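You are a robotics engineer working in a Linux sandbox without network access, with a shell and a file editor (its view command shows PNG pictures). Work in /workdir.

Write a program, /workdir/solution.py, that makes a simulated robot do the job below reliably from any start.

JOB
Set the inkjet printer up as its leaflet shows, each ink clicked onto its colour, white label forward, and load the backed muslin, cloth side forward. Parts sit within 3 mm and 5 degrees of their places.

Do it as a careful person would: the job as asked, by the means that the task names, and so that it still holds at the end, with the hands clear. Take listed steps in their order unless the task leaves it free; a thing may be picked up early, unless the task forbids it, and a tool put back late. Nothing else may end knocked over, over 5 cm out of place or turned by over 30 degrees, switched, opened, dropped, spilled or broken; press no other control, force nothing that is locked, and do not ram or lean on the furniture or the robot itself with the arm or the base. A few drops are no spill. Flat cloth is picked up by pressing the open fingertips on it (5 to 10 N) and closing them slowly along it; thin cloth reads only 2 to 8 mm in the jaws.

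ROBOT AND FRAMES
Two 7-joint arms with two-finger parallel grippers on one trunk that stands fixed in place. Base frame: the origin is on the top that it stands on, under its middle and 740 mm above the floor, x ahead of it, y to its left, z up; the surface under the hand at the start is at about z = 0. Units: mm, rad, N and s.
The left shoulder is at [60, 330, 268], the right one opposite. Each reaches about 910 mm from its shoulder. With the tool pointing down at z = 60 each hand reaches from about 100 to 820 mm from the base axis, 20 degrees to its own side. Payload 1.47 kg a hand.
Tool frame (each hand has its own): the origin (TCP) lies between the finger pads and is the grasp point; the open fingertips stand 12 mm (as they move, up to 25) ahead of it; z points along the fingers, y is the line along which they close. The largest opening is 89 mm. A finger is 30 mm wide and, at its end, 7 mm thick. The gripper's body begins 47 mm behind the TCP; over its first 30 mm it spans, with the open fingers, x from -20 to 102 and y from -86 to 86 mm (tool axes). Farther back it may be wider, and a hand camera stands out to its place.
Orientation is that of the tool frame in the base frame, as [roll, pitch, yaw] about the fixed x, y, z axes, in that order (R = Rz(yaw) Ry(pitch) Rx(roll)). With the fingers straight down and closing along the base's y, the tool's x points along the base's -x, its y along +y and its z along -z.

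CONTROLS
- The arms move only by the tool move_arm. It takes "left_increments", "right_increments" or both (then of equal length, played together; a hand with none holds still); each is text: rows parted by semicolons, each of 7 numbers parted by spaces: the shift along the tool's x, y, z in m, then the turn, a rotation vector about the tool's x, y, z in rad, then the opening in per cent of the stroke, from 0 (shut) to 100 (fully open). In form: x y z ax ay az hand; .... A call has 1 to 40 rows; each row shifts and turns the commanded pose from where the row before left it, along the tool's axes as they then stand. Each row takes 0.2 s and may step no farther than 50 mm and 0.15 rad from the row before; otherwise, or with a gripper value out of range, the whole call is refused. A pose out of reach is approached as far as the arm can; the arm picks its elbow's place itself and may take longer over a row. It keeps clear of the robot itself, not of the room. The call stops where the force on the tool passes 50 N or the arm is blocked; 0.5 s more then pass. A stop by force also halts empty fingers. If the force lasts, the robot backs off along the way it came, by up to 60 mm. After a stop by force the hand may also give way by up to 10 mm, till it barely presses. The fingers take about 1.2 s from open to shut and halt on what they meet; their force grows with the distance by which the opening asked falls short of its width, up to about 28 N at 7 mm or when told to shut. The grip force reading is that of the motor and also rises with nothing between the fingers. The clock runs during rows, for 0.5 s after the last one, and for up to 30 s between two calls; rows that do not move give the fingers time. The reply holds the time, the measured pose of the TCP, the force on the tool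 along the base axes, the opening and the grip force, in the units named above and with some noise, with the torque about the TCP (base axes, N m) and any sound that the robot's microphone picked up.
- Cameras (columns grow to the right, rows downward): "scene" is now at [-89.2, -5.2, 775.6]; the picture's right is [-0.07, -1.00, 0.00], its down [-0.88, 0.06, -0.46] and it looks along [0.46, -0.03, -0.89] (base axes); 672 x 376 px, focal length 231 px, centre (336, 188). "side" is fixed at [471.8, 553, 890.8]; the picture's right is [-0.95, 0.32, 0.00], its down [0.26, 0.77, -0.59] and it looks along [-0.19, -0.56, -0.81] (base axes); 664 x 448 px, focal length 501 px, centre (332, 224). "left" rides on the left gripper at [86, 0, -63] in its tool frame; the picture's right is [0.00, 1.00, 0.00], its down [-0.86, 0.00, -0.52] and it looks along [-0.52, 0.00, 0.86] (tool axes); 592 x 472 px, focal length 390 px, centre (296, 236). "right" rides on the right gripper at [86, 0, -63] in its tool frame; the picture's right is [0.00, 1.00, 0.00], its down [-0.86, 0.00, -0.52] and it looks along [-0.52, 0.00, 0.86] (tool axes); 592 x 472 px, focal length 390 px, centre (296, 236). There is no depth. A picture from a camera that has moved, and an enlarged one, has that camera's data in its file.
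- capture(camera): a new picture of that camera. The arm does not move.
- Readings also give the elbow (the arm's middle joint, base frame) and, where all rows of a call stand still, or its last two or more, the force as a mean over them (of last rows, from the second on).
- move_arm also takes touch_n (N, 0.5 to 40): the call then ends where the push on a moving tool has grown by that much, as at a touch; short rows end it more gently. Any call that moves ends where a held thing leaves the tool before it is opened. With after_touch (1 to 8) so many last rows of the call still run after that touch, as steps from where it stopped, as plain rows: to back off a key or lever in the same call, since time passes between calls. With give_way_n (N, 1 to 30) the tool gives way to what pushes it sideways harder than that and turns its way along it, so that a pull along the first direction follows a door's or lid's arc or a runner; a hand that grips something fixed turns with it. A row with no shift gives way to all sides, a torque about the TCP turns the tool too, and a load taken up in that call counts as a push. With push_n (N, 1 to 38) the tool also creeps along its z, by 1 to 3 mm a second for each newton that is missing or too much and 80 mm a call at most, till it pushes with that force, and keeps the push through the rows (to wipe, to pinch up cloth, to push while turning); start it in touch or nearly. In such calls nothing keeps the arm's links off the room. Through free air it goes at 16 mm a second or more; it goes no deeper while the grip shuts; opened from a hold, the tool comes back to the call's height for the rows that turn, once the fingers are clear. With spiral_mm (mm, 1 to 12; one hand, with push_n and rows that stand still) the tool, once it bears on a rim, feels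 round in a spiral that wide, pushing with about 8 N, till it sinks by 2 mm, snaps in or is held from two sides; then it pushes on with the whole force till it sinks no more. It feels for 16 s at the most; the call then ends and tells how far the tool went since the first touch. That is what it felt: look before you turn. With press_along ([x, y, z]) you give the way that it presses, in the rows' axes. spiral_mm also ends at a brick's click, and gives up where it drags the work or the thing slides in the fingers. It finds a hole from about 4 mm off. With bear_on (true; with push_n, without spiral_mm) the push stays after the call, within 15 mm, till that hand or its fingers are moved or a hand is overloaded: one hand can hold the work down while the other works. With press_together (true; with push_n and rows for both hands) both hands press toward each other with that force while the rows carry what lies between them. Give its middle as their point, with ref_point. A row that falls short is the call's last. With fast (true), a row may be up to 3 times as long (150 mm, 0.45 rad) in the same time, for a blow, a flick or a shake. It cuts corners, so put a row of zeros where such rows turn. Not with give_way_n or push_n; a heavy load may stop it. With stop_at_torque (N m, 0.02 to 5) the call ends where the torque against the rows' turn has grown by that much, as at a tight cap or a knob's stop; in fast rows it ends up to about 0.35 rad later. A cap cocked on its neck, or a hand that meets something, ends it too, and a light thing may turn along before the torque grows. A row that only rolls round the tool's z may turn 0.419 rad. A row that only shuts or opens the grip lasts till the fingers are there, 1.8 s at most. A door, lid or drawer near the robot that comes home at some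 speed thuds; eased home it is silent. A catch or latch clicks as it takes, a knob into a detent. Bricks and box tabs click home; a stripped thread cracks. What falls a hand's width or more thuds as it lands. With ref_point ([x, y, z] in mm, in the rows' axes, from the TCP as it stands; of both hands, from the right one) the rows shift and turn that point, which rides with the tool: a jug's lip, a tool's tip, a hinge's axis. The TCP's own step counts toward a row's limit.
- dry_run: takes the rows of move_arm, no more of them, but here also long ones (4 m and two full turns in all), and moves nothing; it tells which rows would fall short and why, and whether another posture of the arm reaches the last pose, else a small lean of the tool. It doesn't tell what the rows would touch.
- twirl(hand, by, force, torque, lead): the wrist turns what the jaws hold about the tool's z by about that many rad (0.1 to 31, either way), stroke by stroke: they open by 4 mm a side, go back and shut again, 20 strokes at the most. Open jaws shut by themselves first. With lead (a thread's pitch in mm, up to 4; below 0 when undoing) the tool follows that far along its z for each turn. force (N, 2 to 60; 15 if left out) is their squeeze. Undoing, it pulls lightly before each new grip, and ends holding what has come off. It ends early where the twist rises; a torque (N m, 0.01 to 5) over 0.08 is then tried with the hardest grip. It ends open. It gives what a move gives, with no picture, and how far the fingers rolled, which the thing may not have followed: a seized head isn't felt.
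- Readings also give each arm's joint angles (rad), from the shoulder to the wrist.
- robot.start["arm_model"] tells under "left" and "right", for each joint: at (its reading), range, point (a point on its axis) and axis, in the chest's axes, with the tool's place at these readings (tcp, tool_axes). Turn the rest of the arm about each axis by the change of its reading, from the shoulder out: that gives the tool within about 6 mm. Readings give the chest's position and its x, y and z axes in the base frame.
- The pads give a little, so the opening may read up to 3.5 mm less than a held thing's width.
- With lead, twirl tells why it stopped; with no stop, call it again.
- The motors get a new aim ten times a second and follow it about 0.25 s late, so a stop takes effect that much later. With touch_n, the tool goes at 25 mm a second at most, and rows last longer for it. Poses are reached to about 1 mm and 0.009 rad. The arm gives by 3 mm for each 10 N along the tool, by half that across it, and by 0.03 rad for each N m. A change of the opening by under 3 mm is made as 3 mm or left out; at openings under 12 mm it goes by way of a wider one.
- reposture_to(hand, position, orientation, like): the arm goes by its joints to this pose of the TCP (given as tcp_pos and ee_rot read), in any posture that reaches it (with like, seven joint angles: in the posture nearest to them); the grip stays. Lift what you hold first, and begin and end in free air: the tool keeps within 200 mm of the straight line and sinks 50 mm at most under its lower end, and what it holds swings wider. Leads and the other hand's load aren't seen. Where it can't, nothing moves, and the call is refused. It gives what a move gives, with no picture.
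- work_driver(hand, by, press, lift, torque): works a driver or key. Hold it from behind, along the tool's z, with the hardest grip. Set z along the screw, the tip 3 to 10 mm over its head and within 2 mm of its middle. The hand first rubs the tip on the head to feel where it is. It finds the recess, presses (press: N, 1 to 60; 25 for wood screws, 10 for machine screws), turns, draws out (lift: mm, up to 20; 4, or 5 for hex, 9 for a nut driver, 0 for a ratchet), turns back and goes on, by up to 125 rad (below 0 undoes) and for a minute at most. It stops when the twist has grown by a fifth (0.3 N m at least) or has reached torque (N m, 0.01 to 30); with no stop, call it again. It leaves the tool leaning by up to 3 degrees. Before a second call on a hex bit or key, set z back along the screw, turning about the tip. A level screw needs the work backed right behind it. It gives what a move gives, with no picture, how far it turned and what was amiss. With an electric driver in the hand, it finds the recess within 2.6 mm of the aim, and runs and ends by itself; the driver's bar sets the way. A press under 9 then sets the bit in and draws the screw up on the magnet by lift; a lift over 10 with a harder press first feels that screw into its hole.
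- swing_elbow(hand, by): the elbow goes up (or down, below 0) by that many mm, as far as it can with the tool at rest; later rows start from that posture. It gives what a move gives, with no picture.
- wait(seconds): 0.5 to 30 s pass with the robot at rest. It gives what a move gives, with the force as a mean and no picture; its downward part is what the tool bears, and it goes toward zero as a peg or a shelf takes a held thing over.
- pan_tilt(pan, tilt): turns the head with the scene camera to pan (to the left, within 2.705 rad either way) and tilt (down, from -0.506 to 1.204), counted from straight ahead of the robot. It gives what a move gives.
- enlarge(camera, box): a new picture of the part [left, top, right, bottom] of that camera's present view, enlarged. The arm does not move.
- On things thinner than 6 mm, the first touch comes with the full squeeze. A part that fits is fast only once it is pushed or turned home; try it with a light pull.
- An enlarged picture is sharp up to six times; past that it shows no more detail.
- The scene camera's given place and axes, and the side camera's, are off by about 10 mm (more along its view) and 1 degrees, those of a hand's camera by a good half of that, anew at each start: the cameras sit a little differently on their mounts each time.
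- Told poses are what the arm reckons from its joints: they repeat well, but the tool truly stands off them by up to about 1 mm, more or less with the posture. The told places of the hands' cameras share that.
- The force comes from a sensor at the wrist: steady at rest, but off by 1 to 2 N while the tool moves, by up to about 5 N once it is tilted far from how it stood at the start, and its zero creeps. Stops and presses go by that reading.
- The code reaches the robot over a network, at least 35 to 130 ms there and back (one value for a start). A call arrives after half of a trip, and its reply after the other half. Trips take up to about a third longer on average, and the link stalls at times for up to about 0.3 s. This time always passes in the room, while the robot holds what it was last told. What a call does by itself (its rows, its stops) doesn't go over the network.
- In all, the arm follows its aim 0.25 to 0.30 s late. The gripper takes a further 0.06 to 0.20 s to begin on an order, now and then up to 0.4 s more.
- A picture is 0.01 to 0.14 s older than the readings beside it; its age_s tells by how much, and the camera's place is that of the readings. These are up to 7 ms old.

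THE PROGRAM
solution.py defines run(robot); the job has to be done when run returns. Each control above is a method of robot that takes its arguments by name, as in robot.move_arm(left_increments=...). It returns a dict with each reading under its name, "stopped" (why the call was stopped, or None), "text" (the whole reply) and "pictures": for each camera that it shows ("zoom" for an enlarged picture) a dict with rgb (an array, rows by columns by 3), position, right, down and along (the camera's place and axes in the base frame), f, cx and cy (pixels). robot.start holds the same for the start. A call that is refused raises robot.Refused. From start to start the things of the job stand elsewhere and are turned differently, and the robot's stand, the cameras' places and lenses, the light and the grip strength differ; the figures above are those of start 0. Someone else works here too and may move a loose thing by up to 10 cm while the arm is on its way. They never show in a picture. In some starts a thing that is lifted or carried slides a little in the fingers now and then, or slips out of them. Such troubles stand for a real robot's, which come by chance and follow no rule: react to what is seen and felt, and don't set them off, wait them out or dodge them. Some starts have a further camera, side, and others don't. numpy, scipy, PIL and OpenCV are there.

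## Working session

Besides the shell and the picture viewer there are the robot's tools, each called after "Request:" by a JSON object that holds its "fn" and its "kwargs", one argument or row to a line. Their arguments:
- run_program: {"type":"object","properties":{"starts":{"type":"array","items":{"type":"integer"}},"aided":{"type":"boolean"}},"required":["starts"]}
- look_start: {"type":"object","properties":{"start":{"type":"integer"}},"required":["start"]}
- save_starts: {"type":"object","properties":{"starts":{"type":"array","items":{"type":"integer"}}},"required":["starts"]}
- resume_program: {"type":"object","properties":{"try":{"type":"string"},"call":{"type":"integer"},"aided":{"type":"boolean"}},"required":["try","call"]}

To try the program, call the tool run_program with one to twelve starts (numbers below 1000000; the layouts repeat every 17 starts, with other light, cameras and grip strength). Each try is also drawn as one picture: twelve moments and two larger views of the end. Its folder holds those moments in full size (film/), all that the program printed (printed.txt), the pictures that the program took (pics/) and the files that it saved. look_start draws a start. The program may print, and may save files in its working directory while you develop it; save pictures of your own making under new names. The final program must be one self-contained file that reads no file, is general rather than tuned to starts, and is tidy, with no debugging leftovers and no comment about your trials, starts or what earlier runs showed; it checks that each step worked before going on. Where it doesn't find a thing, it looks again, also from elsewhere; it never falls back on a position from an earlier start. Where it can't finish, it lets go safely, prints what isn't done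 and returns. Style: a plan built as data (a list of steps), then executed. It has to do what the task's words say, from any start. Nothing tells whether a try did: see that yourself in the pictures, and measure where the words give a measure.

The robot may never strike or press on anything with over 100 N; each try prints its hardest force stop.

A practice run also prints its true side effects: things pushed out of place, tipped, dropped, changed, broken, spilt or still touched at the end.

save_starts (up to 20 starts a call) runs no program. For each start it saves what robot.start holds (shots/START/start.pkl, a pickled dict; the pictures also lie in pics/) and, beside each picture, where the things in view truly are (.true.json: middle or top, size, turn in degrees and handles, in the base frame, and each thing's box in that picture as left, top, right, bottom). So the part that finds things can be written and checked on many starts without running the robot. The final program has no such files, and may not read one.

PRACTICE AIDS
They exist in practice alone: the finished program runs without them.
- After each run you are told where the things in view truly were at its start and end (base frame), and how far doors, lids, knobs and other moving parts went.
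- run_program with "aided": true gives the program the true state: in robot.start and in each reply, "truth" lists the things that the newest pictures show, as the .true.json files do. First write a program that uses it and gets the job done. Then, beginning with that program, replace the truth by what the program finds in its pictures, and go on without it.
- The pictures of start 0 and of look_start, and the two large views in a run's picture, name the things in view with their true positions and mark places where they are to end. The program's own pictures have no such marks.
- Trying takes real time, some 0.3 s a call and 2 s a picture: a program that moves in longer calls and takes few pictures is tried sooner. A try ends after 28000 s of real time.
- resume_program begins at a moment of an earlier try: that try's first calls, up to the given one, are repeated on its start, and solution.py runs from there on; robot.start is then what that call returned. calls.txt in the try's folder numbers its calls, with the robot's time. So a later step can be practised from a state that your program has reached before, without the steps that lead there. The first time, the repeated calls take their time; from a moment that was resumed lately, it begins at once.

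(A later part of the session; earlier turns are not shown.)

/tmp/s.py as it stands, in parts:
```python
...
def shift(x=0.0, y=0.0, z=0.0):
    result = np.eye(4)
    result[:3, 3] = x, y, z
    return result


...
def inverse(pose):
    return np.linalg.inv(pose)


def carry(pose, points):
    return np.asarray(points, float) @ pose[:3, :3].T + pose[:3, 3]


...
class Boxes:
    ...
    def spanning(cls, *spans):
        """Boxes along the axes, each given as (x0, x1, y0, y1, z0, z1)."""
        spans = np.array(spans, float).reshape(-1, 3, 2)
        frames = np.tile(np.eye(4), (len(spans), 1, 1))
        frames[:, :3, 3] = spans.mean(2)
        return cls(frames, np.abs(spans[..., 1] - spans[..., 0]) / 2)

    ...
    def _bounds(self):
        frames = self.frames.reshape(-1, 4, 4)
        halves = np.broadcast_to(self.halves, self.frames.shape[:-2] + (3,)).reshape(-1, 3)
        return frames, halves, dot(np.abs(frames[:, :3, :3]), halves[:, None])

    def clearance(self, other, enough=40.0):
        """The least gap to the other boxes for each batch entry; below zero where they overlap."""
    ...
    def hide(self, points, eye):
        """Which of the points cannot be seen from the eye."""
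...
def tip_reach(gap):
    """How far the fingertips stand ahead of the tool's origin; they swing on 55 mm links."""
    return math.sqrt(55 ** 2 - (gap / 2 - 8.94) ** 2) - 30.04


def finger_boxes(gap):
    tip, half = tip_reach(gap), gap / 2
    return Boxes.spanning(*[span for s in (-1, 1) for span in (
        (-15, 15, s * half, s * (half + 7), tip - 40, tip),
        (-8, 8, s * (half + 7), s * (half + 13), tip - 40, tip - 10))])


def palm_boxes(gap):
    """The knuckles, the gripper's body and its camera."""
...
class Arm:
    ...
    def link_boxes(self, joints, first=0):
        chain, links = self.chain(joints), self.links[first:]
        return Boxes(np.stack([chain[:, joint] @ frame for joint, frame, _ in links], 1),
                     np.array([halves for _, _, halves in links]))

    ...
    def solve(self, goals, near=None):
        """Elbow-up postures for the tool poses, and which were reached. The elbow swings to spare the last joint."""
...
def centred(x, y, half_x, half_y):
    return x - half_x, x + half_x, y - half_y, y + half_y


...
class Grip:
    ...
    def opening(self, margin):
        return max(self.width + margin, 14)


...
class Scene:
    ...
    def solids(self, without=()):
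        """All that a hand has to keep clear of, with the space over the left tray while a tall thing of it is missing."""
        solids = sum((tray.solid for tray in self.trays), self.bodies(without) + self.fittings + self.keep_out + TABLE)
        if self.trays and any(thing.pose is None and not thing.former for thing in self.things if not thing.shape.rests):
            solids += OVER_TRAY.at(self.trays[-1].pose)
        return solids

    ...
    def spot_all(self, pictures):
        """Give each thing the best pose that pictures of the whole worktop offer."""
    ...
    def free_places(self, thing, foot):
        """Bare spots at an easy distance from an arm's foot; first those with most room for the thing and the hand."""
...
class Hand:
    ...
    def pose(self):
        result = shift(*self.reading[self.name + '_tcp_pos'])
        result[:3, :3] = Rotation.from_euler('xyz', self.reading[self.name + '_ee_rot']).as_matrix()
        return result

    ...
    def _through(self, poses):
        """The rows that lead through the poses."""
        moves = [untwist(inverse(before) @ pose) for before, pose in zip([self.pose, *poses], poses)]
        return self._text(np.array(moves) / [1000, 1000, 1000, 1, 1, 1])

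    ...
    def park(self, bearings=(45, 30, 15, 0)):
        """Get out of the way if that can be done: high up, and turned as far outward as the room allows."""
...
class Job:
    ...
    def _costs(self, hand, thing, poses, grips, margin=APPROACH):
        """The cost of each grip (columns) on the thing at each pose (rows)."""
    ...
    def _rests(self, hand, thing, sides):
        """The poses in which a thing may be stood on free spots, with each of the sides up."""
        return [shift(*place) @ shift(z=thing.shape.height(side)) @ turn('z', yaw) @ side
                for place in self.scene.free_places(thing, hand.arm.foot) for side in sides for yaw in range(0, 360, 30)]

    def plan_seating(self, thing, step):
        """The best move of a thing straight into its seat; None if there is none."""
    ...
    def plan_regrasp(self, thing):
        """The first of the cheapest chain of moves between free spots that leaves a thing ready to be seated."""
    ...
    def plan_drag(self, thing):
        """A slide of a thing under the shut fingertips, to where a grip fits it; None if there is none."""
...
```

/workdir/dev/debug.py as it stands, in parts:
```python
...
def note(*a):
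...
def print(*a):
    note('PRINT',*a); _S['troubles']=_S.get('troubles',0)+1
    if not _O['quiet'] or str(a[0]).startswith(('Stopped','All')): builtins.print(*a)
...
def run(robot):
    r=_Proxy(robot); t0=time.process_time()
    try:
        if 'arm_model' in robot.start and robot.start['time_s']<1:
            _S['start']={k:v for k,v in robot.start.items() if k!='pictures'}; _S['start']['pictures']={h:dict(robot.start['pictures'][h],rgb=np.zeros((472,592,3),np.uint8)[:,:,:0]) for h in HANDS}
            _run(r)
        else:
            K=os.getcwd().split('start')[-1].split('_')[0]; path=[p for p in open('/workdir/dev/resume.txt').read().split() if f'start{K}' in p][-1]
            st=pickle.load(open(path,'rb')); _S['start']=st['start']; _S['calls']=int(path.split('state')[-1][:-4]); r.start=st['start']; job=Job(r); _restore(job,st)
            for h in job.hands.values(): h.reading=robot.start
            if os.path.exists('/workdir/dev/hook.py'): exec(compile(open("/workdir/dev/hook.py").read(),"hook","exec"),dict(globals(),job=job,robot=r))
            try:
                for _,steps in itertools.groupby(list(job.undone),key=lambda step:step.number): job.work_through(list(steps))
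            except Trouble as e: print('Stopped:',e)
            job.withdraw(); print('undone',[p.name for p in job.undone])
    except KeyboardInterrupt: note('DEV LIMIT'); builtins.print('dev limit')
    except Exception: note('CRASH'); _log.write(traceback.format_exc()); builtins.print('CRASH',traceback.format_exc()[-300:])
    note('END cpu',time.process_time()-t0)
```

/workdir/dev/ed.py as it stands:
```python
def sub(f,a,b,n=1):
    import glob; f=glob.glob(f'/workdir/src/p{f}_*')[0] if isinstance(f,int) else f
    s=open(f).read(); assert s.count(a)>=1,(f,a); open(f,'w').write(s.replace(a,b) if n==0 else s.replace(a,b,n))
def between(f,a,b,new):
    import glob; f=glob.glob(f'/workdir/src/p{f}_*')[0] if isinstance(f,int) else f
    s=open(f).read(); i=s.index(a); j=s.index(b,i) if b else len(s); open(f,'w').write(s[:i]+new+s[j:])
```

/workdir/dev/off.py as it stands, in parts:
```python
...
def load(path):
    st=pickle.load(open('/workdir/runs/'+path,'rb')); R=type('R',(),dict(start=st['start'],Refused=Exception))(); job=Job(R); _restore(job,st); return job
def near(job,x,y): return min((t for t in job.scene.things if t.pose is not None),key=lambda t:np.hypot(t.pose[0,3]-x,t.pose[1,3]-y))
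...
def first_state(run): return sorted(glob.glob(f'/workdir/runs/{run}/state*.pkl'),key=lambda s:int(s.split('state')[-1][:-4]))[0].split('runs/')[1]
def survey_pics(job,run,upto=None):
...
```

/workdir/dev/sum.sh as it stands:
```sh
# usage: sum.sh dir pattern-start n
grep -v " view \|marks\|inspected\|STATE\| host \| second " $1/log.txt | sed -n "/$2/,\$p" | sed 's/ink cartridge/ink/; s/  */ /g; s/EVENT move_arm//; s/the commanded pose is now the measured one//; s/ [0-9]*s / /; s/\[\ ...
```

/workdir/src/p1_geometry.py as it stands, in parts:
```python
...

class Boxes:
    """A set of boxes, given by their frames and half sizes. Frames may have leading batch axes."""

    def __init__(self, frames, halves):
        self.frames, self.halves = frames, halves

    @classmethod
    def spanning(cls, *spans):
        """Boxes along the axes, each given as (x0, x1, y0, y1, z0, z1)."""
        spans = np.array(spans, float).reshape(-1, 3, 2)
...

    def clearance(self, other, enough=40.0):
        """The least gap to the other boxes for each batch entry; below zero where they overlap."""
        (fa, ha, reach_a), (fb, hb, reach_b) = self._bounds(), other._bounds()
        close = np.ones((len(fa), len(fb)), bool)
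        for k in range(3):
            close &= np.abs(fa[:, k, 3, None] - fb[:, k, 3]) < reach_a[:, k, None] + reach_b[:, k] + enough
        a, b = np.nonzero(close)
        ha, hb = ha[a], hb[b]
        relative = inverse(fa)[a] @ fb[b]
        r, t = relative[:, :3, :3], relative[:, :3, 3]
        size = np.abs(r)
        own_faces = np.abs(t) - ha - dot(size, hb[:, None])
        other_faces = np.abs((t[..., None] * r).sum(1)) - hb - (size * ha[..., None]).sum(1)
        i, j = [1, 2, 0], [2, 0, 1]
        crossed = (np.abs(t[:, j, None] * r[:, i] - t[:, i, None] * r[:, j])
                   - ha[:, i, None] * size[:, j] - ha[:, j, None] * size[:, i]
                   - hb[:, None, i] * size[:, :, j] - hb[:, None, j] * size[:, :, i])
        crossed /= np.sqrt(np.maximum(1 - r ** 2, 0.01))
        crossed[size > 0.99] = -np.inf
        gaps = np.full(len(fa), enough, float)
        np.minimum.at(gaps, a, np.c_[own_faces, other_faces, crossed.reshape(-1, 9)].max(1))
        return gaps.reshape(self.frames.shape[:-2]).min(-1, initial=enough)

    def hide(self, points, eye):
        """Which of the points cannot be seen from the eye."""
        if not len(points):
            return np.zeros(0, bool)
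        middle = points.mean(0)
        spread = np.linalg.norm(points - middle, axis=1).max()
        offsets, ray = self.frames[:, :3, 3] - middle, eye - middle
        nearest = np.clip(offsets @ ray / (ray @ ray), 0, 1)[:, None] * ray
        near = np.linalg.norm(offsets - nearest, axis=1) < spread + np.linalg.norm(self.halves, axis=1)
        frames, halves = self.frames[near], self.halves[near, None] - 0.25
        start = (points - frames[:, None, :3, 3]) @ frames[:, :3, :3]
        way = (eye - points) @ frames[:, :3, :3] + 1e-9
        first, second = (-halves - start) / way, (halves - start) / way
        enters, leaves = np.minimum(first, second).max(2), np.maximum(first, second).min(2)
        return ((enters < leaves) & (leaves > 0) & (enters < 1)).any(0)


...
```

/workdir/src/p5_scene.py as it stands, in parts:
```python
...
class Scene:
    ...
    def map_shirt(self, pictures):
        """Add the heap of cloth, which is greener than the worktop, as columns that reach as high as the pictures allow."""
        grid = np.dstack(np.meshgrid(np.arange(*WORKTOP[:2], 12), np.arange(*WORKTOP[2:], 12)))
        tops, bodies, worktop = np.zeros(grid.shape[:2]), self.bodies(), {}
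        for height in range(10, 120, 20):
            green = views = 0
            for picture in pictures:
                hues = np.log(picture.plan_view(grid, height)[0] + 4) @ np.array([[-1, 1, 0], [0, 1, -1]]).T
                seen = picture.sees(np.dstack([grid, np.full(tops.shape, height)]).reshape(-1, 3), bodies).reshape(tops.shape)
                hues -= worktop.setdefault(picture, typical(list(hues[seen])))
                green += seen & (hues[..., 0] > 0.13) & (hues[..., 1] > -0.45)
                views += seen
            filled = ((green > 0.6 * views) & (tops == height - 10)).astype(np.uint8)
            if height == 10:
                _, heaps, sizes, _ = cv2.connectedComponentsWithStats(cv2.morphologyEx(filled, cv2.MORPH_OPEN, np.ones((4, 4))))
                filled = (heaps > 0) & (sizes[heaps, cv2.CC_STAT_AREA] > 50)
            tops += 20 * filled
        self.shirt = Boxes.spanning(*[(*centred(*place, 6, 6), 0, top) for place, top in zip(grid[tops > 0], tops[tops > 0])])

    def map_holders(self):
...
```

```bash
cd /workdir && cat > /tmp/m.py <<'E'
exec(open('/workdir/dev/off.py').read())
import resource
job=load('034_start35/state704.pkl'); mem=lambda:resource.getrusage(resource.RUSAGE_SELF).ru_maxrss/1024
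print(mem(),len(job.scene.shirt.halves))
t=near(job,351,-209); t0=time.time()
m=job.plan_seating(t,PLAN[7]); print(m and m.cost,mem(),time.time()-t0)
m=job.plan_regrasp(t); print(m and m.cost,mem(),time.time()-t0)
m=job.plan_drag(t); print(m and m.cost,mem(),time.time()-t0)
E
python3 /tmp/m.py; sh dev/sum.sh runs/034_start17 "^279 " 16 150; grep "plan \|PRINT" runs/034_start24/log.txt | grep "plan " | cut -c1-120 | tail -9
```

```text
97.8203125 255
None 99.34765625 0.012397289276123047
7.935924621794354 1589.296875 10.053728580474854
0.2501406596214014 1589.296875 15.195889472961426
279 plan plan_regrasp right 6.63 (228.4,-377.0,36.5|-43/150) (131.5,-610.0,27.8|-0/120) 
283 hover ink (222.6,-371.6,13.0|153/90) 0.85 o44 right [-0.36 0.34 -0.87] ~red in[ 0.58 1.41 -0. ]
297 hold ink (154.0,-609.2,90.6|180/0) 0.73 o45 [1.2 -0.7 0.7|0.0 0.1 0.1] ~red in[ 0.02 0.84 -0.37]
303 down ink (154.8,-609.7,20.3|180/0) 0.29 ~red in[-1.19 0.28 0.29]
314 advance waste pad None 425.00 -34.00 24.78
314 PRINT waste pad: no grip fits the waste pad where it lies
326 stand (305.5,-22.4,0.0|2/0) 0.83 0.91
326 stand (305.5,-22.4,0.0|2/0) 0.83 0.80
326 stand (273.2,-62.3,0.0|178/0) 0.25 0.78
326 stand (336.7,-21.2,0.0|2/0) 0.58 0.78
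326 stand (338.1,-58.8,0.0|2/0) 0.31 0.74
333 advance waste pad None 425.07 -34.00 24.75
333 PRINT waste pad: no grip fits the waste pad where it lies
345 stand (305.6,-22.5,0.0|2/0) 0.84 0.91
345 stand (308.2,-94.6,0.0|-178/0) 0.43 0.79
345 stand (272.8,-23.9,0.0|0/0) 0.31 0.78
287 435s plan plan_regrasp left 33.05 (202.9,-281.9,29.6|-94/120) (123.1,575.0,29.6|180/120) 
315 478s plan plan_regrasp left 38.34 (202.8,-283.6,32.7|-94/135) (121.5,575.0,32.7|180/135) 
344 521s plan plan_regrasp left 58.05 (202.9,-281.9,29.6|-94/120) (123.1,575.0,29.6|180/120) 
372 564s plan plan_regrasp left 63.34 (202.8,-283.6,32.7|-94/135) (121.5,575.0,32.7|180/135) 
401 608s plan plan_regrasp left 83.05 (202.9,-281.9,29.6|-94/120) (123.1,575.0,29.6|180/120) 
429 651s plan plan_regrasp left 88.34 (202.8,-283.6,32.7|-94/135) (121.5,575.0,32.7|180/135) 
458 694s plan plan_regrasp left 108.05 (202.9,-281.9,29.6|-94/120) (123.1,575.0,29.6|180/120) 
486 739s plan plan_regrasp left 113.34 (202.8,-283.6,32.7|-94/135) (121.5,575.0,32.7|180/135) 
515 783s plan plan_regrasp left 133.05 (202.9,-281.9,29.6|-94/120) (123.1,575.0,29.6|180/120) 
```

```bash
cd /workdir && ls runs/034_start17/*.pkl runs/034_start24/*.pkl | head -30 | sed 's/runs.034_//' | tr '\n' ' '; cat > /tmp/m.py <<'E'
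exec(open('/workdir/dev/off.py').read())
np.set_printoptions(suppress=True,precision=2,linewidth=200)
for st in sys.argv[1:]:
    job=load(st); t=job.scene.things[1]; print(st,t.pose[:3,3],t.pose[2,:3])
    print(' others',[(o.name[:5],o.pose[:3,3].round().tolist()) for o in job.scene.things if o.pose is not None and np.linalg.norm(o.pose[:3,3]-t.pose[:3,3])<170],'trays',[tr.pose[:2,3].round() for tr in job.scene.trays])
    for h in job.hands.values():
        grips=PAD.grips; tools=np.array([t.pose@g.pose for g in grips]); ob=job.scene.solids([t])+h.other.arm.column
        c=job._costs(h,t,[t.pose],grips)[0]
        for k,(g,T) in enumerate(zip(grips,tools)):
            if T[2,2]>-.4: continue
            G=finger_boxes(g.opening(APPROACH))+finger_boxes(g.width)+palm_boxes(g.opening(APPROACH)); room=G.at(T[None]).clearance(ob,7)[0]
            j,r=h.arm.solve(T[None]); 
            if room<1.2 or not r[0]: continue
            col=G.at(T[None]).clearance(h.arm.column+h.other.arm.shoulder+TRUNK)[0]; L=h.arm.link_boxes(j); W=h.arm.link_boxes(j,2)
            if h.name=='right' and col>-5 or np.isfinite(c[k]): print(' ',h.name[0],k,g.width,'z',T[:3,2],'x',T[:3,0],'cost %.1f room %.0f col %.0f links %.0f trunk %.0f wrist %.0f'%(c[k],room,col,L.clearance(ob)[0],L.clearance(TRUNK)[0],W.clearance(h.arm.column)[0]),j[0])
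E
python3 /tmp/m.py 034_start17/state326.pkl 034_start24/state228.pkl 2>&1 | cut -c1-200
```

```text
start17/state189.pkl start17/state218.pkl start17/state266.pkl start17/state273.pkl start17/state306.pkl start17/state326.pkl start17/state345.pkl start17/state364.pkl start17/state383.pkl start17/state402.pkl start17/state421.pkl start17/state440.pkl start17/state459.pkl start17/state478.pkl start17/state497.pkl start24/state187.pkl start24/state221.pkl start24/state228.pkl start24/state256.pkl start24/state285.pkl start24/state313.pkl start24/state342.pkl start24/state370.pkl start24/state399.pkl start24/state427.pkl start24/state456.pkl start24/state484.pkl start24/state513.pkl start24/state541.pkl 034_start17/state326.pkl [ 154.18 -416.57   22.  ] [-0.  0.  1.]
 others [('waste', [154.0, -417.0, 22.0]), ('ink c', [295.0, -391.0, 26.0]), ('ink c', [255.0, -472.0, 7.0])] trays [array([ 333., -323.]), array([342., 263.])]
  r 49 36 z [-0.39  0.77 -0.5 ] x [-0.23  0.45  0.87] cost inf room 2 col 31 links 3 trunk 40 wrist 40 [-1.45  0.37  0.45  2.54 -0.01  1.31 -2.96]
  r 51 36 z [-0.32  0.63 -0.71] x [-0.32  0.63  0.71] cost inf room 2 col 20 links 25 trunk 40 wrist 40 [-2.17  0.14  1.19  2.75 -0.01  1.12 -2.96]
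  r 60 46 z [-0.45 -0.23 -0.87] x [-0.77 -0.39  0.5 ] cost 7.2 room 5 col 11 links 40 trunk 40 wrist 29 [-0.21 -0.43  0.01  3.11 -0.4   0.93  2.78]
  r 62 46 z [-0.63 -0.32 -0.71] x [-0.63 -0.32  0.71] cost 6.3 room 6 col 14 links 40 trunk 40 wrist 40 [-0.07 -0.07  0.01  2.91 -0.43  1.05  2.96]
034_start24/state228.pkl [ 202.05 -295.     22.  ] [-0.  0.  1.]
 others [('waste', [202.0, -295.0, 22.0]), ('ink c', [77.0, -184.0, 7.0]), ('ink c', [294.0, -170.0, 13.0])] trays [array([ 355., -132.]), array([343., 460.])]
  r 60 46 z [-0.03 -0.5  -0.87] x [-0.06 -0.86  0.5 ] cost 5.9 room 7 col 14 links 40 trunk 40 wrist 26 [ 0.74 -0.37  0.01  3.07 -0.46  0.89  2.75]
  r 61 46 z [-0.03 -0.5  -0.87] x [ 0.06  0.86 -0.5 ] cost 5.7 room 7 col 14 links 40 trunk 40 wrist 26 [ 0.74 -0.37  0.01  3.07 -0.46  0.89 -0.39]
  r 62 46 z [-0.05 -0.71 -0.71] x [-0.05 -0.71  0.71] cost 5.3 room 6 col 16 links 40 trunk 40 wrist 40 [ 0.89 -0.04  0.01  2.88 -0.49  1.05  2.94]
  r 64 46 z [-0.06 -0.86 -0.5 ] x [-0.03 -0.5   0.87] cost 3.7 room 5 col 25 links 39 trunk 40 wrist 40 [ 1.35  0.27 -0.33  2.7  -0.39  1.19  2.96]
  l 62 46 z [-0.05 -0.71 -0.71] x [-0.05 -0.71  0.71] cost 9.7 room 6 col 16 links 40 trunk 40 wrist 40 [ 0.66  0.85  0.74  2.12  0.27 -0.39 -0.92]
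  l 64 46 z [-0.06 -0.86 -0.5 ] x [-0.03 -0.5   0.87] cost 2.9 room 5 col 25 links 40 trunk 40 wrist 40 [ 1.33  0.63 -0.05  2.    2.55  0.6  -2.79]
```

```bash
cd /workdir && for s in 17 24; do grep -A9 -m1 "advance waste" runs/024_start$s/log.txt | grep "hover\|down\|plan\|PRINT" | cut -c1-150; n=$(grep -m1 "hover waste" runs/024_start$s/log.txt | cut -d' ' -f1); awk -v n=$n '$1>=n-3 && $1<=n+4' runs/024_start$s/moves.txt | cut -c1-210 | tail -4; done; cat > /tmp/m.py <<'E'
exec(open('/workdir/dev/off.py').read())
np.set_printoptions(suppress=True,precision=2,linewidth=200)
for st in sys.argv[1:]:
    job=load(st); t=job.scene.things[1]; h=job.hands['right']; sh=job.scene.shirt
    print(st,len(sh.halves),sh.frames[:,:3,3].min(0),sh.frames[:,:3,3].max(0))
    print(job.scene.free_places(t,h.arm.foot))
    rests=job._rests(h,t,PAD.sides[:1]); c=job._costs(h,t,rests,PAD.grips)
    for k in (60,61,62,64): print(k,c[:,k].reshape(-1,12).min(1))
    print('seat',c[:,:len(PAD.seating_grips)].min(1).reshape(-1,12).min(1))
E
python3 /tmp/m.py 034_start17/state326.pkl 034_start24/state228.pkl 2>&1 | cut -c1-200
```

```text
258 398s hover waste pad (154.3,-416.7,21.9|27/0) 0.90 o43 right [-0.23 0.45 -0.87] ~waste [ 0.32 1.28 -0.09]
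282 432s down waste pad (140.2,-625.5,22.6|-90/0) 0.59 ~waste [0.17 0.55 0.61]
242 374s hover waste pad (202.0,-295.6,22.0|86/0) 0.90 o43 left [-0.26 0.02 -0.97] ~waste [-0. -0.63 -0.01]
034_start17/state326.pkl 181 [ 248. -688.   10.] [ 428. -520.   60.]
[array([  80., -580.,    0.]), array([  80., -640.,    0.]), array([ 365., -400.,    6.])]
60 [0.63 0.98 0.62]
61 [0.56 0.98 0.62]
62 [1.51 1.37 1.27]
64 [3.01 3.13 5.04]
seat [0.31 0.74 0.  ]
034_start24/state228.pkl 187 [ 248. -496.   10.] [ 428. -316.   60.]
[]
60 []
61 []
62 []
64 []
seat []awk: fatal: cannot open file `runs/024_start17/moves.txt' for reading: No such file or directory
awk: fatal: cannot open file `runs/024_start24/moves.txt' for reading: No such file or directory
```

```bash
cd /workdir && cat dev/ed.py && cat > /tmp/e.py <<'E'
exec(open('/workdir/dev/ed.py').read())
between(1,"    def clearance(self, other, enough=40.0):","    def hide(self, points, eye):",'''    def clearance(self, other, enough=40.0):
        """The least gap to the other boxes for each batch entry; below zero where they overlap."""
        (frames, halves, reach), (other_frames, other_halves, other_reach) = self._bounds(), other._bounds()
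        places, other_places = frames[:, :3, 3], other_frames[:, :3, 3]
        gaps, other_low, other_high = np.full(len(frames), enough, float), other_places - other_reach, other_places + other_reach
        for first in range(0, len(frames), 1000):
            part = slice(first, first + 1000)
            low, high = places[part] - reach[part] - enough, places[part] + reach[part] + enough
            near = np.flatnonzero(((other_high > low.min(0)) & (other_low < high.max(0))).all(1))
            a, b = np.nonzero(((other_high[near] > low[:, None]) & (other_low[near] < high[:, None])).all(2))
            relative = inverse(frames[part])[a] @ other_frames[near[b]]
            np.minimum.at(gaps[part], a, separation(relative, halves[part][a], other_halves[near[b]]))
        return gaps.reshape(self.frames.shape[:-2]).min(-1, initial=enough)

''')
sub(1,'''class Boxes:
''','''def separation(relative, first, second):
    """The widest gaps along the separating axes of pairs of boxes, given by their relative poses and half sizes."""
    r, t = relative[:, :3, :3], relative[:, :3, 3]
    size, i, j = np.abs(r), [1, 2, 0], [2, 0, 1]
    first_faces = np.abs(t) - first - dot(size, second[:, None])
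    second_faces = np.abs((t[..., None] * r).sum(1)) - second - (size * first[..., None]).sum(1)
    crossed = (np.abs(t[:, j, None] * r[:, i] - t[:, i, None] * r[:, j])
               - first[:, i, None] * size[:, j] - first[:, j, None] * size[:, i]
               - second[:, None, i] * size[:, :, j] - second[:, None, j] * size[:, :, i])
    crossed /= np.sqrt(np.maximum(1 - r ** 2, 0.01))
    crossed[size > 0.99] = -np.inf
    return np.c_[first_faces, second_faces, crossed.reshape(-1, 9)].max(1)


class Boxes:
''')
sub(5,'''        self.shirt = Boxes.spanning(*[(*centred(*place, 6, 6), 0, top) for place, top in zip(grid[tops > 0], tops[tops > 0])])
''','''        spans = []
        for row, heights in zip(grid, tops):
            for top, cells in itertools.groupby(zip(row, heights), key=lambda cell: cell[1]):
                run = np.array([place for place, _ in cells])
                spans += [(run[0, 0] - 6, run[-1, 0] + 6, run[0, 1] - 6, run[0, 1] + 6, 0, top)] * bool(top)
        self.shirt = Boxes.spanning(*spans)
''')
E
python3 /tmp/e.py; sed -i 's/run = np.array(\[place for place, _ in cells\])/strip = np.array([place for place, _ in cells])/; s/spans += \[(run\[0, 0\] - 6, run\[-1, 0\] + 6, run\[0, 1\] - 6, run\[0, 1\] + 6, 0, top)\]/spans += [(strip[0, 0] - 6, strip[-1, 0] + 6, strip[0, 1] - 6, strip[0, 1] + 6, 0, top)]/' src/p5_scene.py
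cat > /tmp/m.py <<'E'
exec(open('/workdir/dev/off.py').read())
import resource
job=load('034_start35/state704.pkl'); mem=lambda:resource.getrusage(resource.RUSAGE_SELF).ru_maxrss/1024
for k in range(2):
    print(mem(),len(job.scene.shirt.halves),job.scene.shirt.halves.prod(1).sum())
    t=near(job,351,-209); t0=time.time()
    m=job.plan_regrasp(t); print(m and m.cost,mem(),time.time()-t0)
    m=job.plan_drag(t); print(m and m.cost,mem(),time.time()-t0)
    if not k:
        S=load(first_state('034_start35')); S.scene.shirt=NOTHING; S.scene.map_shirt(survey_pics(S,'034_start35')); job.scene.shirt=S.scene.shirt
E
python3 /tmp/m.py
```

```text
def sub(f,a,b,n=1):
    import glob; f=glob.glob(f'/workdir/src/p{f}_*')[0] if isinstance(f,int) else f
    s=open(f).read(); assert s.count(a)>=1,(f,a); open(f,'w').write(s.replace(a,b) if n==0 else s.replace(a,b,n))
def between(f,a,b,new):
    import glob; f=glob.glob(f'/workdir/src/p{f}_*')[0] if isinstance(f,int) else f
    s=open(f).read(); i=s.index(a); j=s.index(b,i) if b else len(s); open(f,'w').write(s[:i]+new+s[j:])
97.828125 255 364680.0
7.935924621794354 179.9296875 4.517309188842773
0.2501406596214014 179.9296875 6.496098756790161
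223.0078125 91 272520.0
7.935924621794354 223.0078125 3.540809154510498
0.2501406596214014 223.0078125 5.22571873664856
```

```bash
cd /workdir && sed -i "s/note('END cpu',time.process_time()-t0)/note('END cpu',time.process_time()-t0,'MB',__import__('resource').getrusage(0).ru_maxrss\/\/1024)/" dev/debug.py && cat > /tmp/m.py <<'E'
exec(open('/workdir/dev/off.py').read())
import resource
mem=lambda:resource.getrusage(resource.RUSAGE_SELF).ru_maxrss//1024
S=load(first_state('034_start35')); P=survey_pics(S,'034_start35'); print(len(P),mem())
for t in S.scene.things: t.pose=None
t0=time.time(); S.scene.spot_all(P); print(mem(),time.time()-t0)
E
python3 /tmp/m.py
cat > dev/hook.py <<'E'
t=job.scene.things[1]; grips=PAD.grips; first=True
for h in job.hands.values():
    h.other.park(); h.park(); ob=job.scene.solids([t])
    for k,g in enumerate(grips):
        T=t.pose@g.pose
        if T[2,2]>-.4: continue
        G=finger_boxes(g.opening(APPROACH))+finger_boxes(g.width)+palm_boxes(g.opening(APPROACH)); room=G.at(T[None]).clearance(ob,7)[0]
        j,r=h.arm.solve(T[None])
        if room<1.2 or (h.name=='left' and not r[0]): continue
        col=G.at(T[None]).clearance(h.arm.column+h.other.arm.shoulder+TRUNK)[0]; W=h.arm.link_boxes(j,2); txt=robot.dry_run(**h._through([T]))['text']
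        if first: note('TXT',txt); first=False
        note('DRY',h.name[0],k,g.width,T[:3,2],T[:3,0],r[0],'col %.0f wrist %.0f'%(col,W.clearance(h.arm.column)[0]),j[0],'NO' if 'no clear posture reaches the last pose' in txt else 'ok'); open('dry.txt','a').write(f'{h.name} {k} {txt}\n')
raise KeyboardInterrupt
E
echo /workdir/runs/034_start17/state326.pkl /workdir/runs/034_start24/state228.pkl > dev/resume.txt; grep -n "^32[4-7] " runs/034_start17/calls.txt; grep -c REFUSED runs/034_start17/log.txt; tail -1 runs/034_start42/calls.txt
```

```text
20 187
503 47.89344072341919
324:324 490.8 s reposture_to
325:325 491.8 s wait
326:326 491.9 s capture
327:327 499.4 s reposture_to
0
1398 2112.3 s wait
```

Request:
{"fn": "resume_program", "kwargs": {
  "try": "034_start17",
  "call": 326,
  "aided": true
}}

```text
start 17: the program ran to its end; ended at 501 s after 45 calls; force stops 0; side effects: none; picture: runs/035_start17/film.png
truly, at the start (base frame, mm): inkjet printer middle [305.0, -24.0, 48.0], turned 2.0 degrees; feed roller middle [436.0, -333.0, 22.0], turned -95.0 degrees; waste ink pad middle [154.0, -418.0, 22.0], turned -153.0 degrees; print head middle [371.0, -287.0, 17.0], turned -95.0 degrees; printer cover middle [282.0, 264.0, 16.0], turned -91.0 degrees; sheet support middle [445.0, 261.0, 59.0], turned -91.0 degrees; backed muslin sheet middle [397.0, 262.0, 80.0], turned -91.0 degrees; black ink cartridge middle [306.0, -252.0, 26.0], turned -95.0 degrees; grey ink cartridge middle [239.0, -246.0, 26.0], turned -95.0 degrees; blue ink cartridge middle [291.0, -282.0, 13.0], turned 62.0 degrees; pink ink cartridge middle [254.0, -473.0, 7.0], turned -66.0 degrees; yellow ink cartridge middle [294.0, -391.0, 26.0], turned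 -95.0 degrees; red ink cartridge middle [222.0, -373.0, 13.0], turned 95.0 degrees; green t-shirt middle [326.0, -612.0, 32.0], its own corners (two of the hem, then the upper outer ends) [[331.0, -691.0, 1.0], [322.0, -619.0, 1.0], [424.0, -562.0, 1.0], [249.0, -667.0, 1.0]], the middle of its top edge [348.0, -528.0, 5.0], 20% lying open; printer cover board middle [340.0, 263.0, 17.0], turned -91.0 degrees; printer leaflet middle [605.0, -342.0, 133.0], turned -90.0 degrees
truly, at the end (base frame, mm): inkjet printer middle [305.0, -24.0, 48.0], turned 2.0 degrees; feed roller middle [305.0, -2.0, 66.0], turned 2.0 degrees; waste ink pad middle [154.0, -418.0, 22.0], turned -153.0 degrees; print head middle [370.0, -287.0, 17.0], turned -95.0 degrees; printer cover middle [282.0, 264.0, 16.0], turned -91.0 degrees; sheet support middle [445.0, 261.0, 59.0], turned -91.0 degrees; backed muslin sheet middle [397.0, 262.0, 80.0], turned -91.0 degrees; black ink cartridge middle [306.0, -252.0, 26.0], turned -95.0 degrees; grey ink cartridge middle [238.0, -246.0, 26.0], turned -95.0 degrees; blue ink cartridge middle [291.0, -282.0, 13.0], turned 89.0 degrees; pink ink cartridge middle [254.0, -473.0, 7.0], turned -66.0 degrees; yellow ink cartridge middle [294.0, -391.0, 26.0], turned -95.0 degrees; red ink cartridge middle [156.0, -610.0, 20.0], turned -180.0 degrees; green t-shirt middle [326.0, -612.0, 32.0], its own corners (two of the hem, then the upper outer ends) [[331.0, -691.0, 1.0], [322.0, -619.0, 1.0], [424.0, -562.0, 1.0], [249.0, -667.0, 1.0]], the middle of its top edge [348.0, -528.0, 5.0], 20% lying open; ink tank board middle [332.0, -324.0, 15.0], turned -95.0 degrees
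dev limit
```

Request:
{"fn": "resume_program", "kwargs": {
  "try": "034_start24",
  "call": 228,
  "aided": true
}}

```text
start 24: the program ran to its end; ended at 362 s after 56 calls; force stops 0; side effects: none; picture: runs/036_start24/film.png
truly, at the start (base frame, mm): inkjet printer middle [311.0, 148.0, 48.0], turned -174.0 degrees; feed roller middle [460.0, -130.0, 22.0], turned -90.0 degrees; waste ink pad middle [202.0, -295.0, 22.0], turned -94.0 degrees; print head middle [390.0, -90.0, 17.0], turned -90.0 degrees; printer cover middle [285.0, 453.0, 16.0], turned -82.0 degrees; sheet support middle [446.0, 475.0, 59.0], turned -82.0 degrees; backed muslin sheet middle [399.0, 469.0, 80.0], turned -82.0 degrees; black ink cartridge middle [338.0, -67.0, 13.0], turned -9.0 degrees; grey ink cartridge middle [77.0, -183.0, 7.0], turned -35.0 degrees; blue ink cartridge middle [323.0, -130.0, 26.0], turned -90.0 degrees; pink ink cartridge middle [293.0, -170.0, 13.0], turned 30.0 degrees; yellow ink cartridge middle [365.0, -222.0, 13.0], turned 0.0 degrees; red ink cartridge middle [88.0, -54.0, 7.0], turned 130.0 degrees; ink tank board middle [355.0, -130.0, 15.0], turned -90.0 degrees; printer leaflet middle [609.0, -150.0, 133.0], turned -91.0 degrees; printer cover board middle [342.0, 461.0, 17.0], turned -82.0 degrees
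truly, at the end (base frame, mm): inkjet printer middle [311.0, 148.0, 48.0], turned -174.0 degrees; feed roller middle [314.0, 126.0, 66.0], turned -174.0 degrees; waste ink pad middle [202.0, -295.0, 22.0], turned -94.0 degrees; print head middle [390.0, -90.0, 17.0], turned -90.0 degrees; printer cover middle [285.0, 453.0, 16.0], turned -82.0 degrees; sheet support middle [446.0, 475.0, 59.0], turned -82.0 degrees; backed muslin sheet middle [399.0, 469.0, 80.0], turned -82.0 degrees; black ink cartridge middle [338.0, -67.0, 13.0], turned -159.0 degrees; grey ink cartridge middle [77.0, -183.0, 7.0], turned -35.0 degrees; blue ink cartridge middle [323.0, -130.0, 26.0], turned -90.0 degrees; pink ink cartridge middle [293.0, -170.0, 13.0], turned 64.0 degrees; yellow ink cartridge middle [365.0, -222.0, 13.0], turned -32.0 degrees; red ink cartridge middle [88.0, -54.0, 7.0], turned 130.0 degrees; green t-shirt middle [326.0, -412.0, 32.0], its own corners (two of the hem, then the upper outer ends) [[330.0, -491.0, 1.0], [322.0, -419.0, 1.0], [424.0, -363.0, 1.0], [249.0, -467.0, 1.0]], the middle of its top edge [348.0, -328.0, 5.0], 20% lying open; printer cover board middle [342.0, 461.0, 17.0], turned -82.0 degrees
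dev limit
```

```bash
cd /workdir; for d in 035_start17 036_start24; do grep "TXT" runs/$d/log.txt | cut -c1-500; grep "DRY" runs/$d/log.txt | cut -d' ' -f4- | awk '{for(i=1;i<=NF;i++) if($i=="col") c=$(i+1); if (c>-15 || $NF=="ok") print}' | sed 's/  */ /g' | cut -c1-150; grep -c "DRY.*NO" runs/$d/log.txt; done; sort runs/035_start17/dry.txt | cut -d' ' -f3- | sed 's/[-0-9.]\+/N/g' | sort | uniq -c | sort -rn | head -8 | cut -c1-400
```

```text
330 498s TXT right hand would fall short: row 1 (row 1: joint 2, 4 at its end (1 is at the shoulder); short by 50.0 mm and 0.035 rad; no clear posture reaches the last pose from here; it does with the tool turned by [-0.122, 0.227, 0.0] rad about the base axes)
r 0 36 [-0. 0. -1.] [ 0.45 -0.89 -0. ] False col -4 wrist -8 [-0.74 -1.98 0. 3.12 0. 1.78 0.36] NO
r 2 46 [ 0. 0. -1.] [-0.89 -0.45 -0. ] False col -13 wrist -8 [-0.74 -1.98 0. 3.12 0. 1.78 1.93] NO
r 3 46 [ 0. 0. -1.] [0.89 0.45 0. ] False col -13 wrist -8 [-0.74 -1.98 0. 3.12 0. 1.78 -1.21] NO
r 4 36 [-0.12 0.23 -0.97] [ 0.44 -0.86 -0.26] False col 19 wrist 22 [-0.86 -0.76 0. 3.12 0.08 0.98 0.19] ok
r 8 36 [-0. 0. -1.] [ 0.45 -0.89 -0. ] False col -4 wrist -10 [-0.74 -1.98 0. 3.12 0. 1.79 0.36] NO
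r 49 36 [-0.39 0.77 -0.5 ] [-0.23 0.45 0.87] True col 31 wrist 40 [-1.45 0.37 0.45 2.54 -0.01 1.31 -2.96] ok
r 51 36 [-0.32 0.63 -0.71] [-0.32 0.63 0.71] True col 20 wrist 40 [-2.17 0.14 1.19 2.75 -0.01 1.12 -2.96] ok
r 54 36 [-0.12 0.23 -0.97] [ 0.44 -0.86 -0.26] False col 17 wrist 21 [-0.85 -0.69 0.01 3.12 0.09 0.89 0.19] ok
r 56 46 [ 0. 0. -1.] [-0.89 -0.45 -0. ] False col -13 wrist -11 [-0.74 -1.98 0. 3.12 0. 1.8 1.93] NO
r 57 46 [ 0. 0. -1.] [0.89 0.45 0. ] False col -13 wrist -11 [-0.74 -1.98 0. 3.12 0. 1.8 -1.21] NO
r 58 46 [-0.23 -0.12 -0.97] [-0.86 -0.44 0.26] False col -0 wrist 25 [-0.37 -1.08 -0.07 3.12 -0.3 1.08 2.44] NO
r 59 46 [-0.23 -0.12 -0.97] [ 0.86 0.44 -0.26] False col -0 wrist 25 [-0.36 -1.08 -0.07 3.12 -0.3 1.08 -0.7 ] NO
r 60 46 [-0.45 -0.23 -0.87] [-0.77 -0.39 0.5 ] True col 11 wrist 29 [-0.21 -0.43 0.01 3.11 -0.4 0.93 2.78] NO
r 62 46 [-0.63 -0.32 -0.71] [-0.63 -0.32 0.71] True col 14 wrist 40 [-0.07 -0.07 0.01 2.91 -0.43 1.05 2.96] NO
l 60 46 [-0.45 -0.23 -0.87] [-0.77 -0.39 0.5 ] True col -3 wrist 40 [ 1.29 1.29 0.01 0.64 0.55 1.16 -1.59] NO
l 62 46 [-0.63 -0.32 -0.71] [-0.63 -0.32 0.71] True col 3 wrist 40 [ 1.22 1.3 0.02 0.71 0.84 1.17 -1.81] NO
38
231 357s TXT right hand would fall short: row 1 (row 1: joint 2, 4 at its end (1 is at the shoulder); short by 37.0 mm and 0.035 rad; another posture of the arm reaches the last pose)
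r 0 36 [-0. 0. -1.] [ 1. -0.06 -0. ] False col 19 wrist 9 [ 0.24 -1.98 0. 3.12 0. 1.67 0.31] ok
r 2 46 [ 0. 0. -1.] [-0.06 -1. -0. ] False col 2 wrist 8 [ 0.24 -1.98 0. 3.12 0. 1.67 1.88] NO
r 3 46 [ 0. 0. -1.] [0.06 1. 0. ] False col 2 wrist 8 [ 0.24 -1.98 0. 3.12 0. 1.67 -1.26] NO
r 5 36 [-0.26 0.02 -0.97] [-0.96 0.06 0.26] True col -9 wrist 30 [ 0.17 -0.62 -0.01 3.11 0.06 0.9 -2.96] ok
r 8 36 [-0. 0. -1.] [ 1. -0.06 -0. ] False col 19 wrist 7 [ 0.24 -1.98 0. 3.12 0. 1.69 0.31] ok
r 55 36 [-0.26 0.02 -0.97] [-0.96 0.06 0.26] False col -11 wrist 27 [ 0.18 -0.55 -0.02 3.12 0.06 0.81 -2.96] NO
r 56 46 [ 0. 0. -1.] [-0.06 -1. -0. ] False col 2 wrist 6 [ 0.24 -1.98 0. 3.12 0. 1.69 1.88] NO
r 57 46 [ 0. 0. -1.] [0.06 1. 0. ] False col 2 wrist 6 [ 0.24 -1.98 0. 3.12 0. 1.69 -1.26] NO
r 58 46 [-0.02 -0.26 -0.97] [-0.06 -0.96 0.26] False col 4 wrist 15 [ 0.56 -0.8 -0.05 3.12 -0.33 0.86 2.4 ] ok
r 59 46 [-0.02 -0.26 -0.97] [ 0.06 0.96 -0.26] False col 4 wrist 15 [ 0.56 -0.8 -0.05 3.12 -0.33 0.86 -0.74] ok
r 60 46 [-0.03 -0.5 -0.87] [-0.06 -0.86 0.5 ] True col 14 wrist 26 [ 0.74 -0.37 0.01 3.07 -0.46 0.89 2.75] ok
r 61 46 [-0.03 -0.5 -0.87] [ 0.06 0.86 -0.5 ] True col 14 wrist 26 [ 0.74 -0.37 0.01 3.07 -0.46 0.89 -0.39] ok
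r 62 46 [-0.05 -0.71 -0.71] [-0.05 -0.71 0.71] True col 16 wrist 40 [ 0.89 -0.04 0.01 2.88 -0.49 1.05 2.94] ok
r 64 46 [-0.06 -0.86 -0.5 ] [-0.03 -0.5 0.87] True col 25 wrist 40 [ 1.35 0.27 -0.33 2.7 -0.39 1.19 2.96] ok
r 100 46 [ 0.03 0.5 -0.87] [-0.06 -0.86 -0.5 ] False col -1 wrist 8 [-0.55 -0.84 0.12 3.12 0.68 1.03 0.69] NO
r 101 46 [ 0.03 0.5 -0.87] [0.06 0.86 0.5 ] False col -1 wrist 8 [-0.55 -0.84 0.12 3.12 0.68 1.03 -2.45] NO
r 102 46 [ 0.02 0.26 -0.97] [-0.06 -0.96 -0.26] False col 0 wrist -6 [-0.03 -1.98 0.43 3.12 0.64 1.81 1.46] NO
r 103 46 [ 0.02 0.26 -0.97] [0.06 0.96 0.26] False col 0 wrist -6 [-0.03 -1.98 0.43 3.12 0.64 1.81 -1.68] NO
l 0 36 [-0. 0. -1.] [ 1. -0.06 -0. ] True col 1 wrist 40 [1.35 0.78 0. 1.43 0. 0.93 1.28] ok
l 2 46 [ 0. 0. -1.] [-0.06 -1. -0. ] True col 2 wrist 40 [ 1.35 0.78 0. 1.43 0. 0.93 -0.29] NO
l 3 46 [ 0. 0. -1.] [0.06 1. 0. ] True col 2 wrist 40 [1.35 0.78 0. 1.43 0. 0.93 2.85] NO
l 5 36 [-0.26 0.02 -0.97] [-0.96 0.06 0.26] True col -9 wrist 40 [ 1.26 0.87 0. 1.26 0.27 1.12 -2.08] ok
l 8 36 [-0. 0. -1.] [ 1. -0.06 -0. ] True col 6 wrist 40 [1.35 0.8 0. 1.43 0. 0.91 1.28] ok
l 55 36 [-0.26 0.02 -0.97] [-0.96 0.06 0.26] True col -11 wrist 40 [ 1.26 0.89 0. 1.27 0.27 1.09 -2.08] NO
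l 56 46 [ 0. 0. -1.] [-0.06 -1. -0. ] True col 2 wrist 40 [ 1.35 0.8 0. 1.43 0. 0.91 -0.29] NO
l 57 46 [ 0. 0. -1.] [0.06 1. 0. ] True col 2 wrist 40 [1.35 0.8 0. 1.43 0. 0.91 2.85] NO
l 58 46 [-0.02 -0.26 -0.97] [-0.06 -0.96 0.26] True col 4 wrist 40 [ 1.33 0.66 0.01 1.78 0.16 0.46 -0.44] ok
l 59 46 [-0.02 -0.26 -0.97] [ 0.06 0.96 -0.26] True col 4 wrist 40 [1.33 0.66 0.01 1.78 0.16 0.46 2.7 ] ok
l 60 46 [-0.03 -0.5 -0.87] [-0.06 -0.86 0.5 ] True col 14 wrist 40 [ 1.2 0.63 0.2 1.97 0.62 0.06 -0.92] ok
l 61 46 [-0.03 -0.5 -0.87] [ 0.06 0.86 -0.5 ] True col 14 wrist 40 [1.2 0.63 0.2 1.97 0.62 0.06 2.22] ok
l 62 46 [-0.05 -0.71 -0.71] [-0.05 -0.71 0.71] True col 16 wrist 40 [ 0.66 0.85 0.74 2.12 0.27 -0.39 -0.92] ok
l 64 46 [-0.06 -0.86 -0.5 ] [-0.03 -0.5 0.87] True col 25 wrist 40 [ 1.33 0.63 -0.05 2. 2.55 0.6 -2.79] ok
l 102 46 [ 0.02 0.26 -0.97] [-0.06 -0.96 -0.26] True col 0 wrist 40 [ 1.37 1.12 -0. 0.83 -0.07 1.45 -0.24] NO
l 103 46 [ 0.02 0.26 -0.97] [0.06 0.96 0.26] True col 0 wrist 40 [ 1.37 1.12 -0. 0.83 -0.07 1.45 2.9 ] NO
36
     11 right hand would fall short: row N (row N: the arm would meet the robot's body; short by N mm and N rad; no clear posture reaches the last pose from here)
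      6 right hand would fall short: row N (row N: joint N, N at its end (N is at the shoulder); short by N mm and N rad; no clear posture reaches the last pose from here)
      5 right hand would fall short: row N (row N: the arm would meet the robot's body; short by N mm and N rad; no clear posture reaches the last pose from here; it does with the tool turned by [N, N, N] rad about the base axes)
      5 right hand would fall short: row N (row N: joint N, N at its end (N is at the shoulder); short by N mm and N rad; no clear posture reaches the last pose from here; it does with the tool turned by [N, N, N] rad about the base axes)
      5 left hand would fall short: row N (row N: the arm would meet the other arm; short by N mm and N rad; no clear posture reaches the last pose from here)
      4 left hand would fall short: row N (row N: the arm would meet the robot's body; short by N mm and N rad; no clear posture reaches the last pose from here)
      4 every row is in reach
      1 right hand would fall short: row N (row N: joint N at its end (N is at the shoulder); short by N mm and N rad; no clear posture reaches the last pose from here; it does with the tool turned by [N, N, N] rad about the base axes)
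```

```bash
cd /workdir && rm dev/hook.py; cat > /tmp/m.py <<'E'
exec(open('/workdir/dev/off.py').read())
np.set_printoptions(suppress=True,precision=2,linewidth=200)
job=load('034_start17/state326.pkl'); t=job.scene.things[1]; h=job.hands['right']; ob=job.scene.solids([t])
for k in (4,5,6,7,49,50,51,52,53,54,55):
    g=PAD.grips[k]; T=t.pose@g.pose
    G=(finger_boxes(g.opening(APPROACH))+finger_boxes(g.width)+palm_boxes(g.opening(APPROACH)))
    out=[]
    for z in (0,16,70):
        Gz=G.at(shift(z=z)@T); d=[Gz.clearance(Boxes(ob.frames[i:i+1],ob.halves[i:i+1])) for i in range(len(ob.halves))]; i=np.argmin(d); out.append('%.1f'%d[i])
    j,r=h.arm.solve(T[None]); j2,r2=h.arm.solve((shift(z=70)@T)[None],j)
    L=h.arm.link_boxes(j); d=[L.clearance(Boxes(ob.frames[i:i+1],ob.halves[i:i+1]))[0] for i in range(len(ob.halves))]; 
    print(k,T[:3,2],T[:3,0],out,ob.frames[i,:3,3].round(),ob.halves[i].round(),r,r2,j[0],j2[0],'link %.0f'%min(d),ob.frames[np.argmin(d),:3,3].round())
print(h.arm.low,h.arm.high)
E
python3 /tmp/m.py | sed 's/  */ /g'
```

```text
4 [-0.12 0.23 -0.97] [ 0.44 -0.86 -0.26] ['16.6', '32.6', '40.0'] [ 0. 0. 38.] [48. 48. 38.] [False] [ True] [-0.86 -0.76 0. 3.12 0.08 0.98 0.19] [-0.86 -1. 0. 3.05 0.06 1.34 0.21] link 31 [-105. 0. 450.]
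5 [-0.12 0.23 -0.97] [-0.44 0.86 0.26] ['16.6', '32.6', '40.0'] [ 0. 0. 38.] [48. 48. 38.] [False] [ True] [-0.86 -0.76 0. 3.12 0.08 0.98 -2.95] [-0.86 -1. 0. 3.05 0.06 1.34 -2.93] link 31 [-105. 0. 450.]
6 [ 0.12 -0.23 -0.97] [ 0.44 -0.86 0.26] ['21.8', '36.1', '40.0'] [ 0. 0. 38.] [48. 48. 38.] [False] [False] [-0.47 -1.98 -0.21 3.12 -0.35 2.02 0.65] [-0.23 -1.98 -0.07 3.12 -0.28 1.92 0.79] link 40 [ 0. 0. 38.]
7 [ 0.12 -0.23 -0.97] [-0.44 0.86 -0.26] ['21.8', '36.1', '40.0'] [ 0. 0. 38.] [48. 48. 38.] [False] [False] [-0.47 -1.98 -0.21 3.12 -0.35 2.03 -2.49] [-0.23 -1.98 -0.07 3.12 -0.28 1.92 -2.35] link 40 [ 0. 0. 38.]
49 [-0.39 0.77 -0.5 ] [-0.23 0.45 0.87] ['2.0', '12.2', '27.0'] [ 296. -556. 60.] [ 6. 6. 60.] [ True] [ True] [-1.45 0.37 0.45 2.54 -0.01 1.31 -2.96] [-1.94 0.17 0.96 2.55 0.02 1.53 -2.96] link 3 [ 284. -556. 40.]
50 [-0.32 0.63 -0.71] [ 0.32 -0.63 -0.71] ['-4.7', '11.3', '24.0'] [ 272. -568. 40.] [ 6. 6. 40.] [ True] [ True] [-0.94 0.05 -0. 2.75 0.12 1.13 0.06] [-0.95 -0.2 -0. 2.72 0.11 1.4 0.09] link 26 [ 296. -556. 60.]
51 [-0.32 0.63 -0.71] [-0.32 0.63 0.71] ['1.9', '13.2', '40.0'] [ 0. 0. 38.] [48. 48. 38.] [ True] [ True] [-2.17 0.14 1.19 2.75 -0.01 1.12 -2.96] [-0.46 -0.23 -0.5 2.72 0.03 1.39 -2.96] link 25 [ 296. -544. 50.]
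52 [-0.23 0.45 -0.87] [ 0.39 -0.77 -0.5 ] ['1.1', '15.1', '40.0'] [ 0. 0. 38.] [48. 48. 38.] [ True] [ True] [-0.9 -0.27 -0. 2.97 0.12 0.96 0.1 ] [-0.92 -0.55 -0. 2.9 0.09 1.3 0.13] link 40 [ 0. 0. 38.]
53 [-0.23 0.45 -0.87] [-0.39 0.77 0.5 ] ['1.1', '15.1', '40.0'] [ 0. 0. 38.] [48. 48. 38.] [ True] [ True] [-0.64 -0.28 -0.29 2.97 0.02 0.95 -2.96] [-0.82 -0.55 -0.1 2.91 0.05 1.3 -2.96] link 40 [ 0. 0. 38.]
54 [-0.12 0.23 -0.97] [ 0.44 -0.86 -0.26] ['2.7', '17.9', '40.0'] [ 0. 0. 38.] [48. 48. 38.] [False] [ True] [-0.85 -0.69 0.01 3.12 0.09 0.89 0.19] [-0.86 -0.98 0. 3.09 0.07 1.29 0.21] link 40 [ 0. 0. 38.]
55 [-0.12 0.23 -0.97] [-0.44 0.86 0.26] ['2.7', '17.9', '40.0'] [ 0. 0. 38.] [48. 48. 38.] [False] [ True] [-0.85 -0.69 0.01 3.12 0.09 0.89 -2.95] [-0.86 -0.98 0. 3.09 0.07 1.29 -2.93] link 40 [ 0. 0. 38.]
[-3.01 -1.98 -3.01 -0.01 -3.01 -1.62 -3.01] [3.01 2.02 3.01 3.12 3.01 3.07 3.01]
```

```bash
cd /workdir && sed -i 's/for z in (0,16,70)/for z in (70,0)/; s/for k in (4,5,6,7,49,50,51,52,53,54,55)/for k in (51,52,54)/' /tmp/m.py && python3 /tmp/m.py | sed 's/  */ /g' | cut -c1-120; python3 - <<'E'
exec(open('/workdir/dev/off.py').read())
np.set_printoptions(suppress=True,precision=2,linewidth=200)
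for k in (51,52,54):
    g=PAD.grips[k]; print(carry(g.pose,[0,0,tip_reach(36)]))
E
```

```text
51 [-0.32 0.63 -0.71] [-0.32 0.63 0.71] ['40.0', '1.9'] [ 196. -312. 4.] [125. 2. 4.] [ True] [ True] [-2.17 0.14 1.19 2
52 [-0.23 0.45 -0.87] [ 0.39 -0.77 -0.5 ] ['40.0', '1.1'] [ 196. -312. 4.] [125. 2. 4.] [ True] [ True] [-0.9 -0.27 -0. 
54 [-0.12 0.23 -0.97] [ 0.44 -0.86 -0.26] ['40.0', '2.7'] [ 196. -312. 4.] [125. 2. 4.] [False] [ True] [-0.85 -0.69 0.0
[-3.01 -1.98 -3.01 -0.01 -3.01 -1.62 -3.01] [3.01 2.02 3.01 3.12 3.01 3.07 3.01]
[ 0.    5.66 -5.66]
[ 0.    4.   -6.93]
[ 0.    2.07 -7.73]
```

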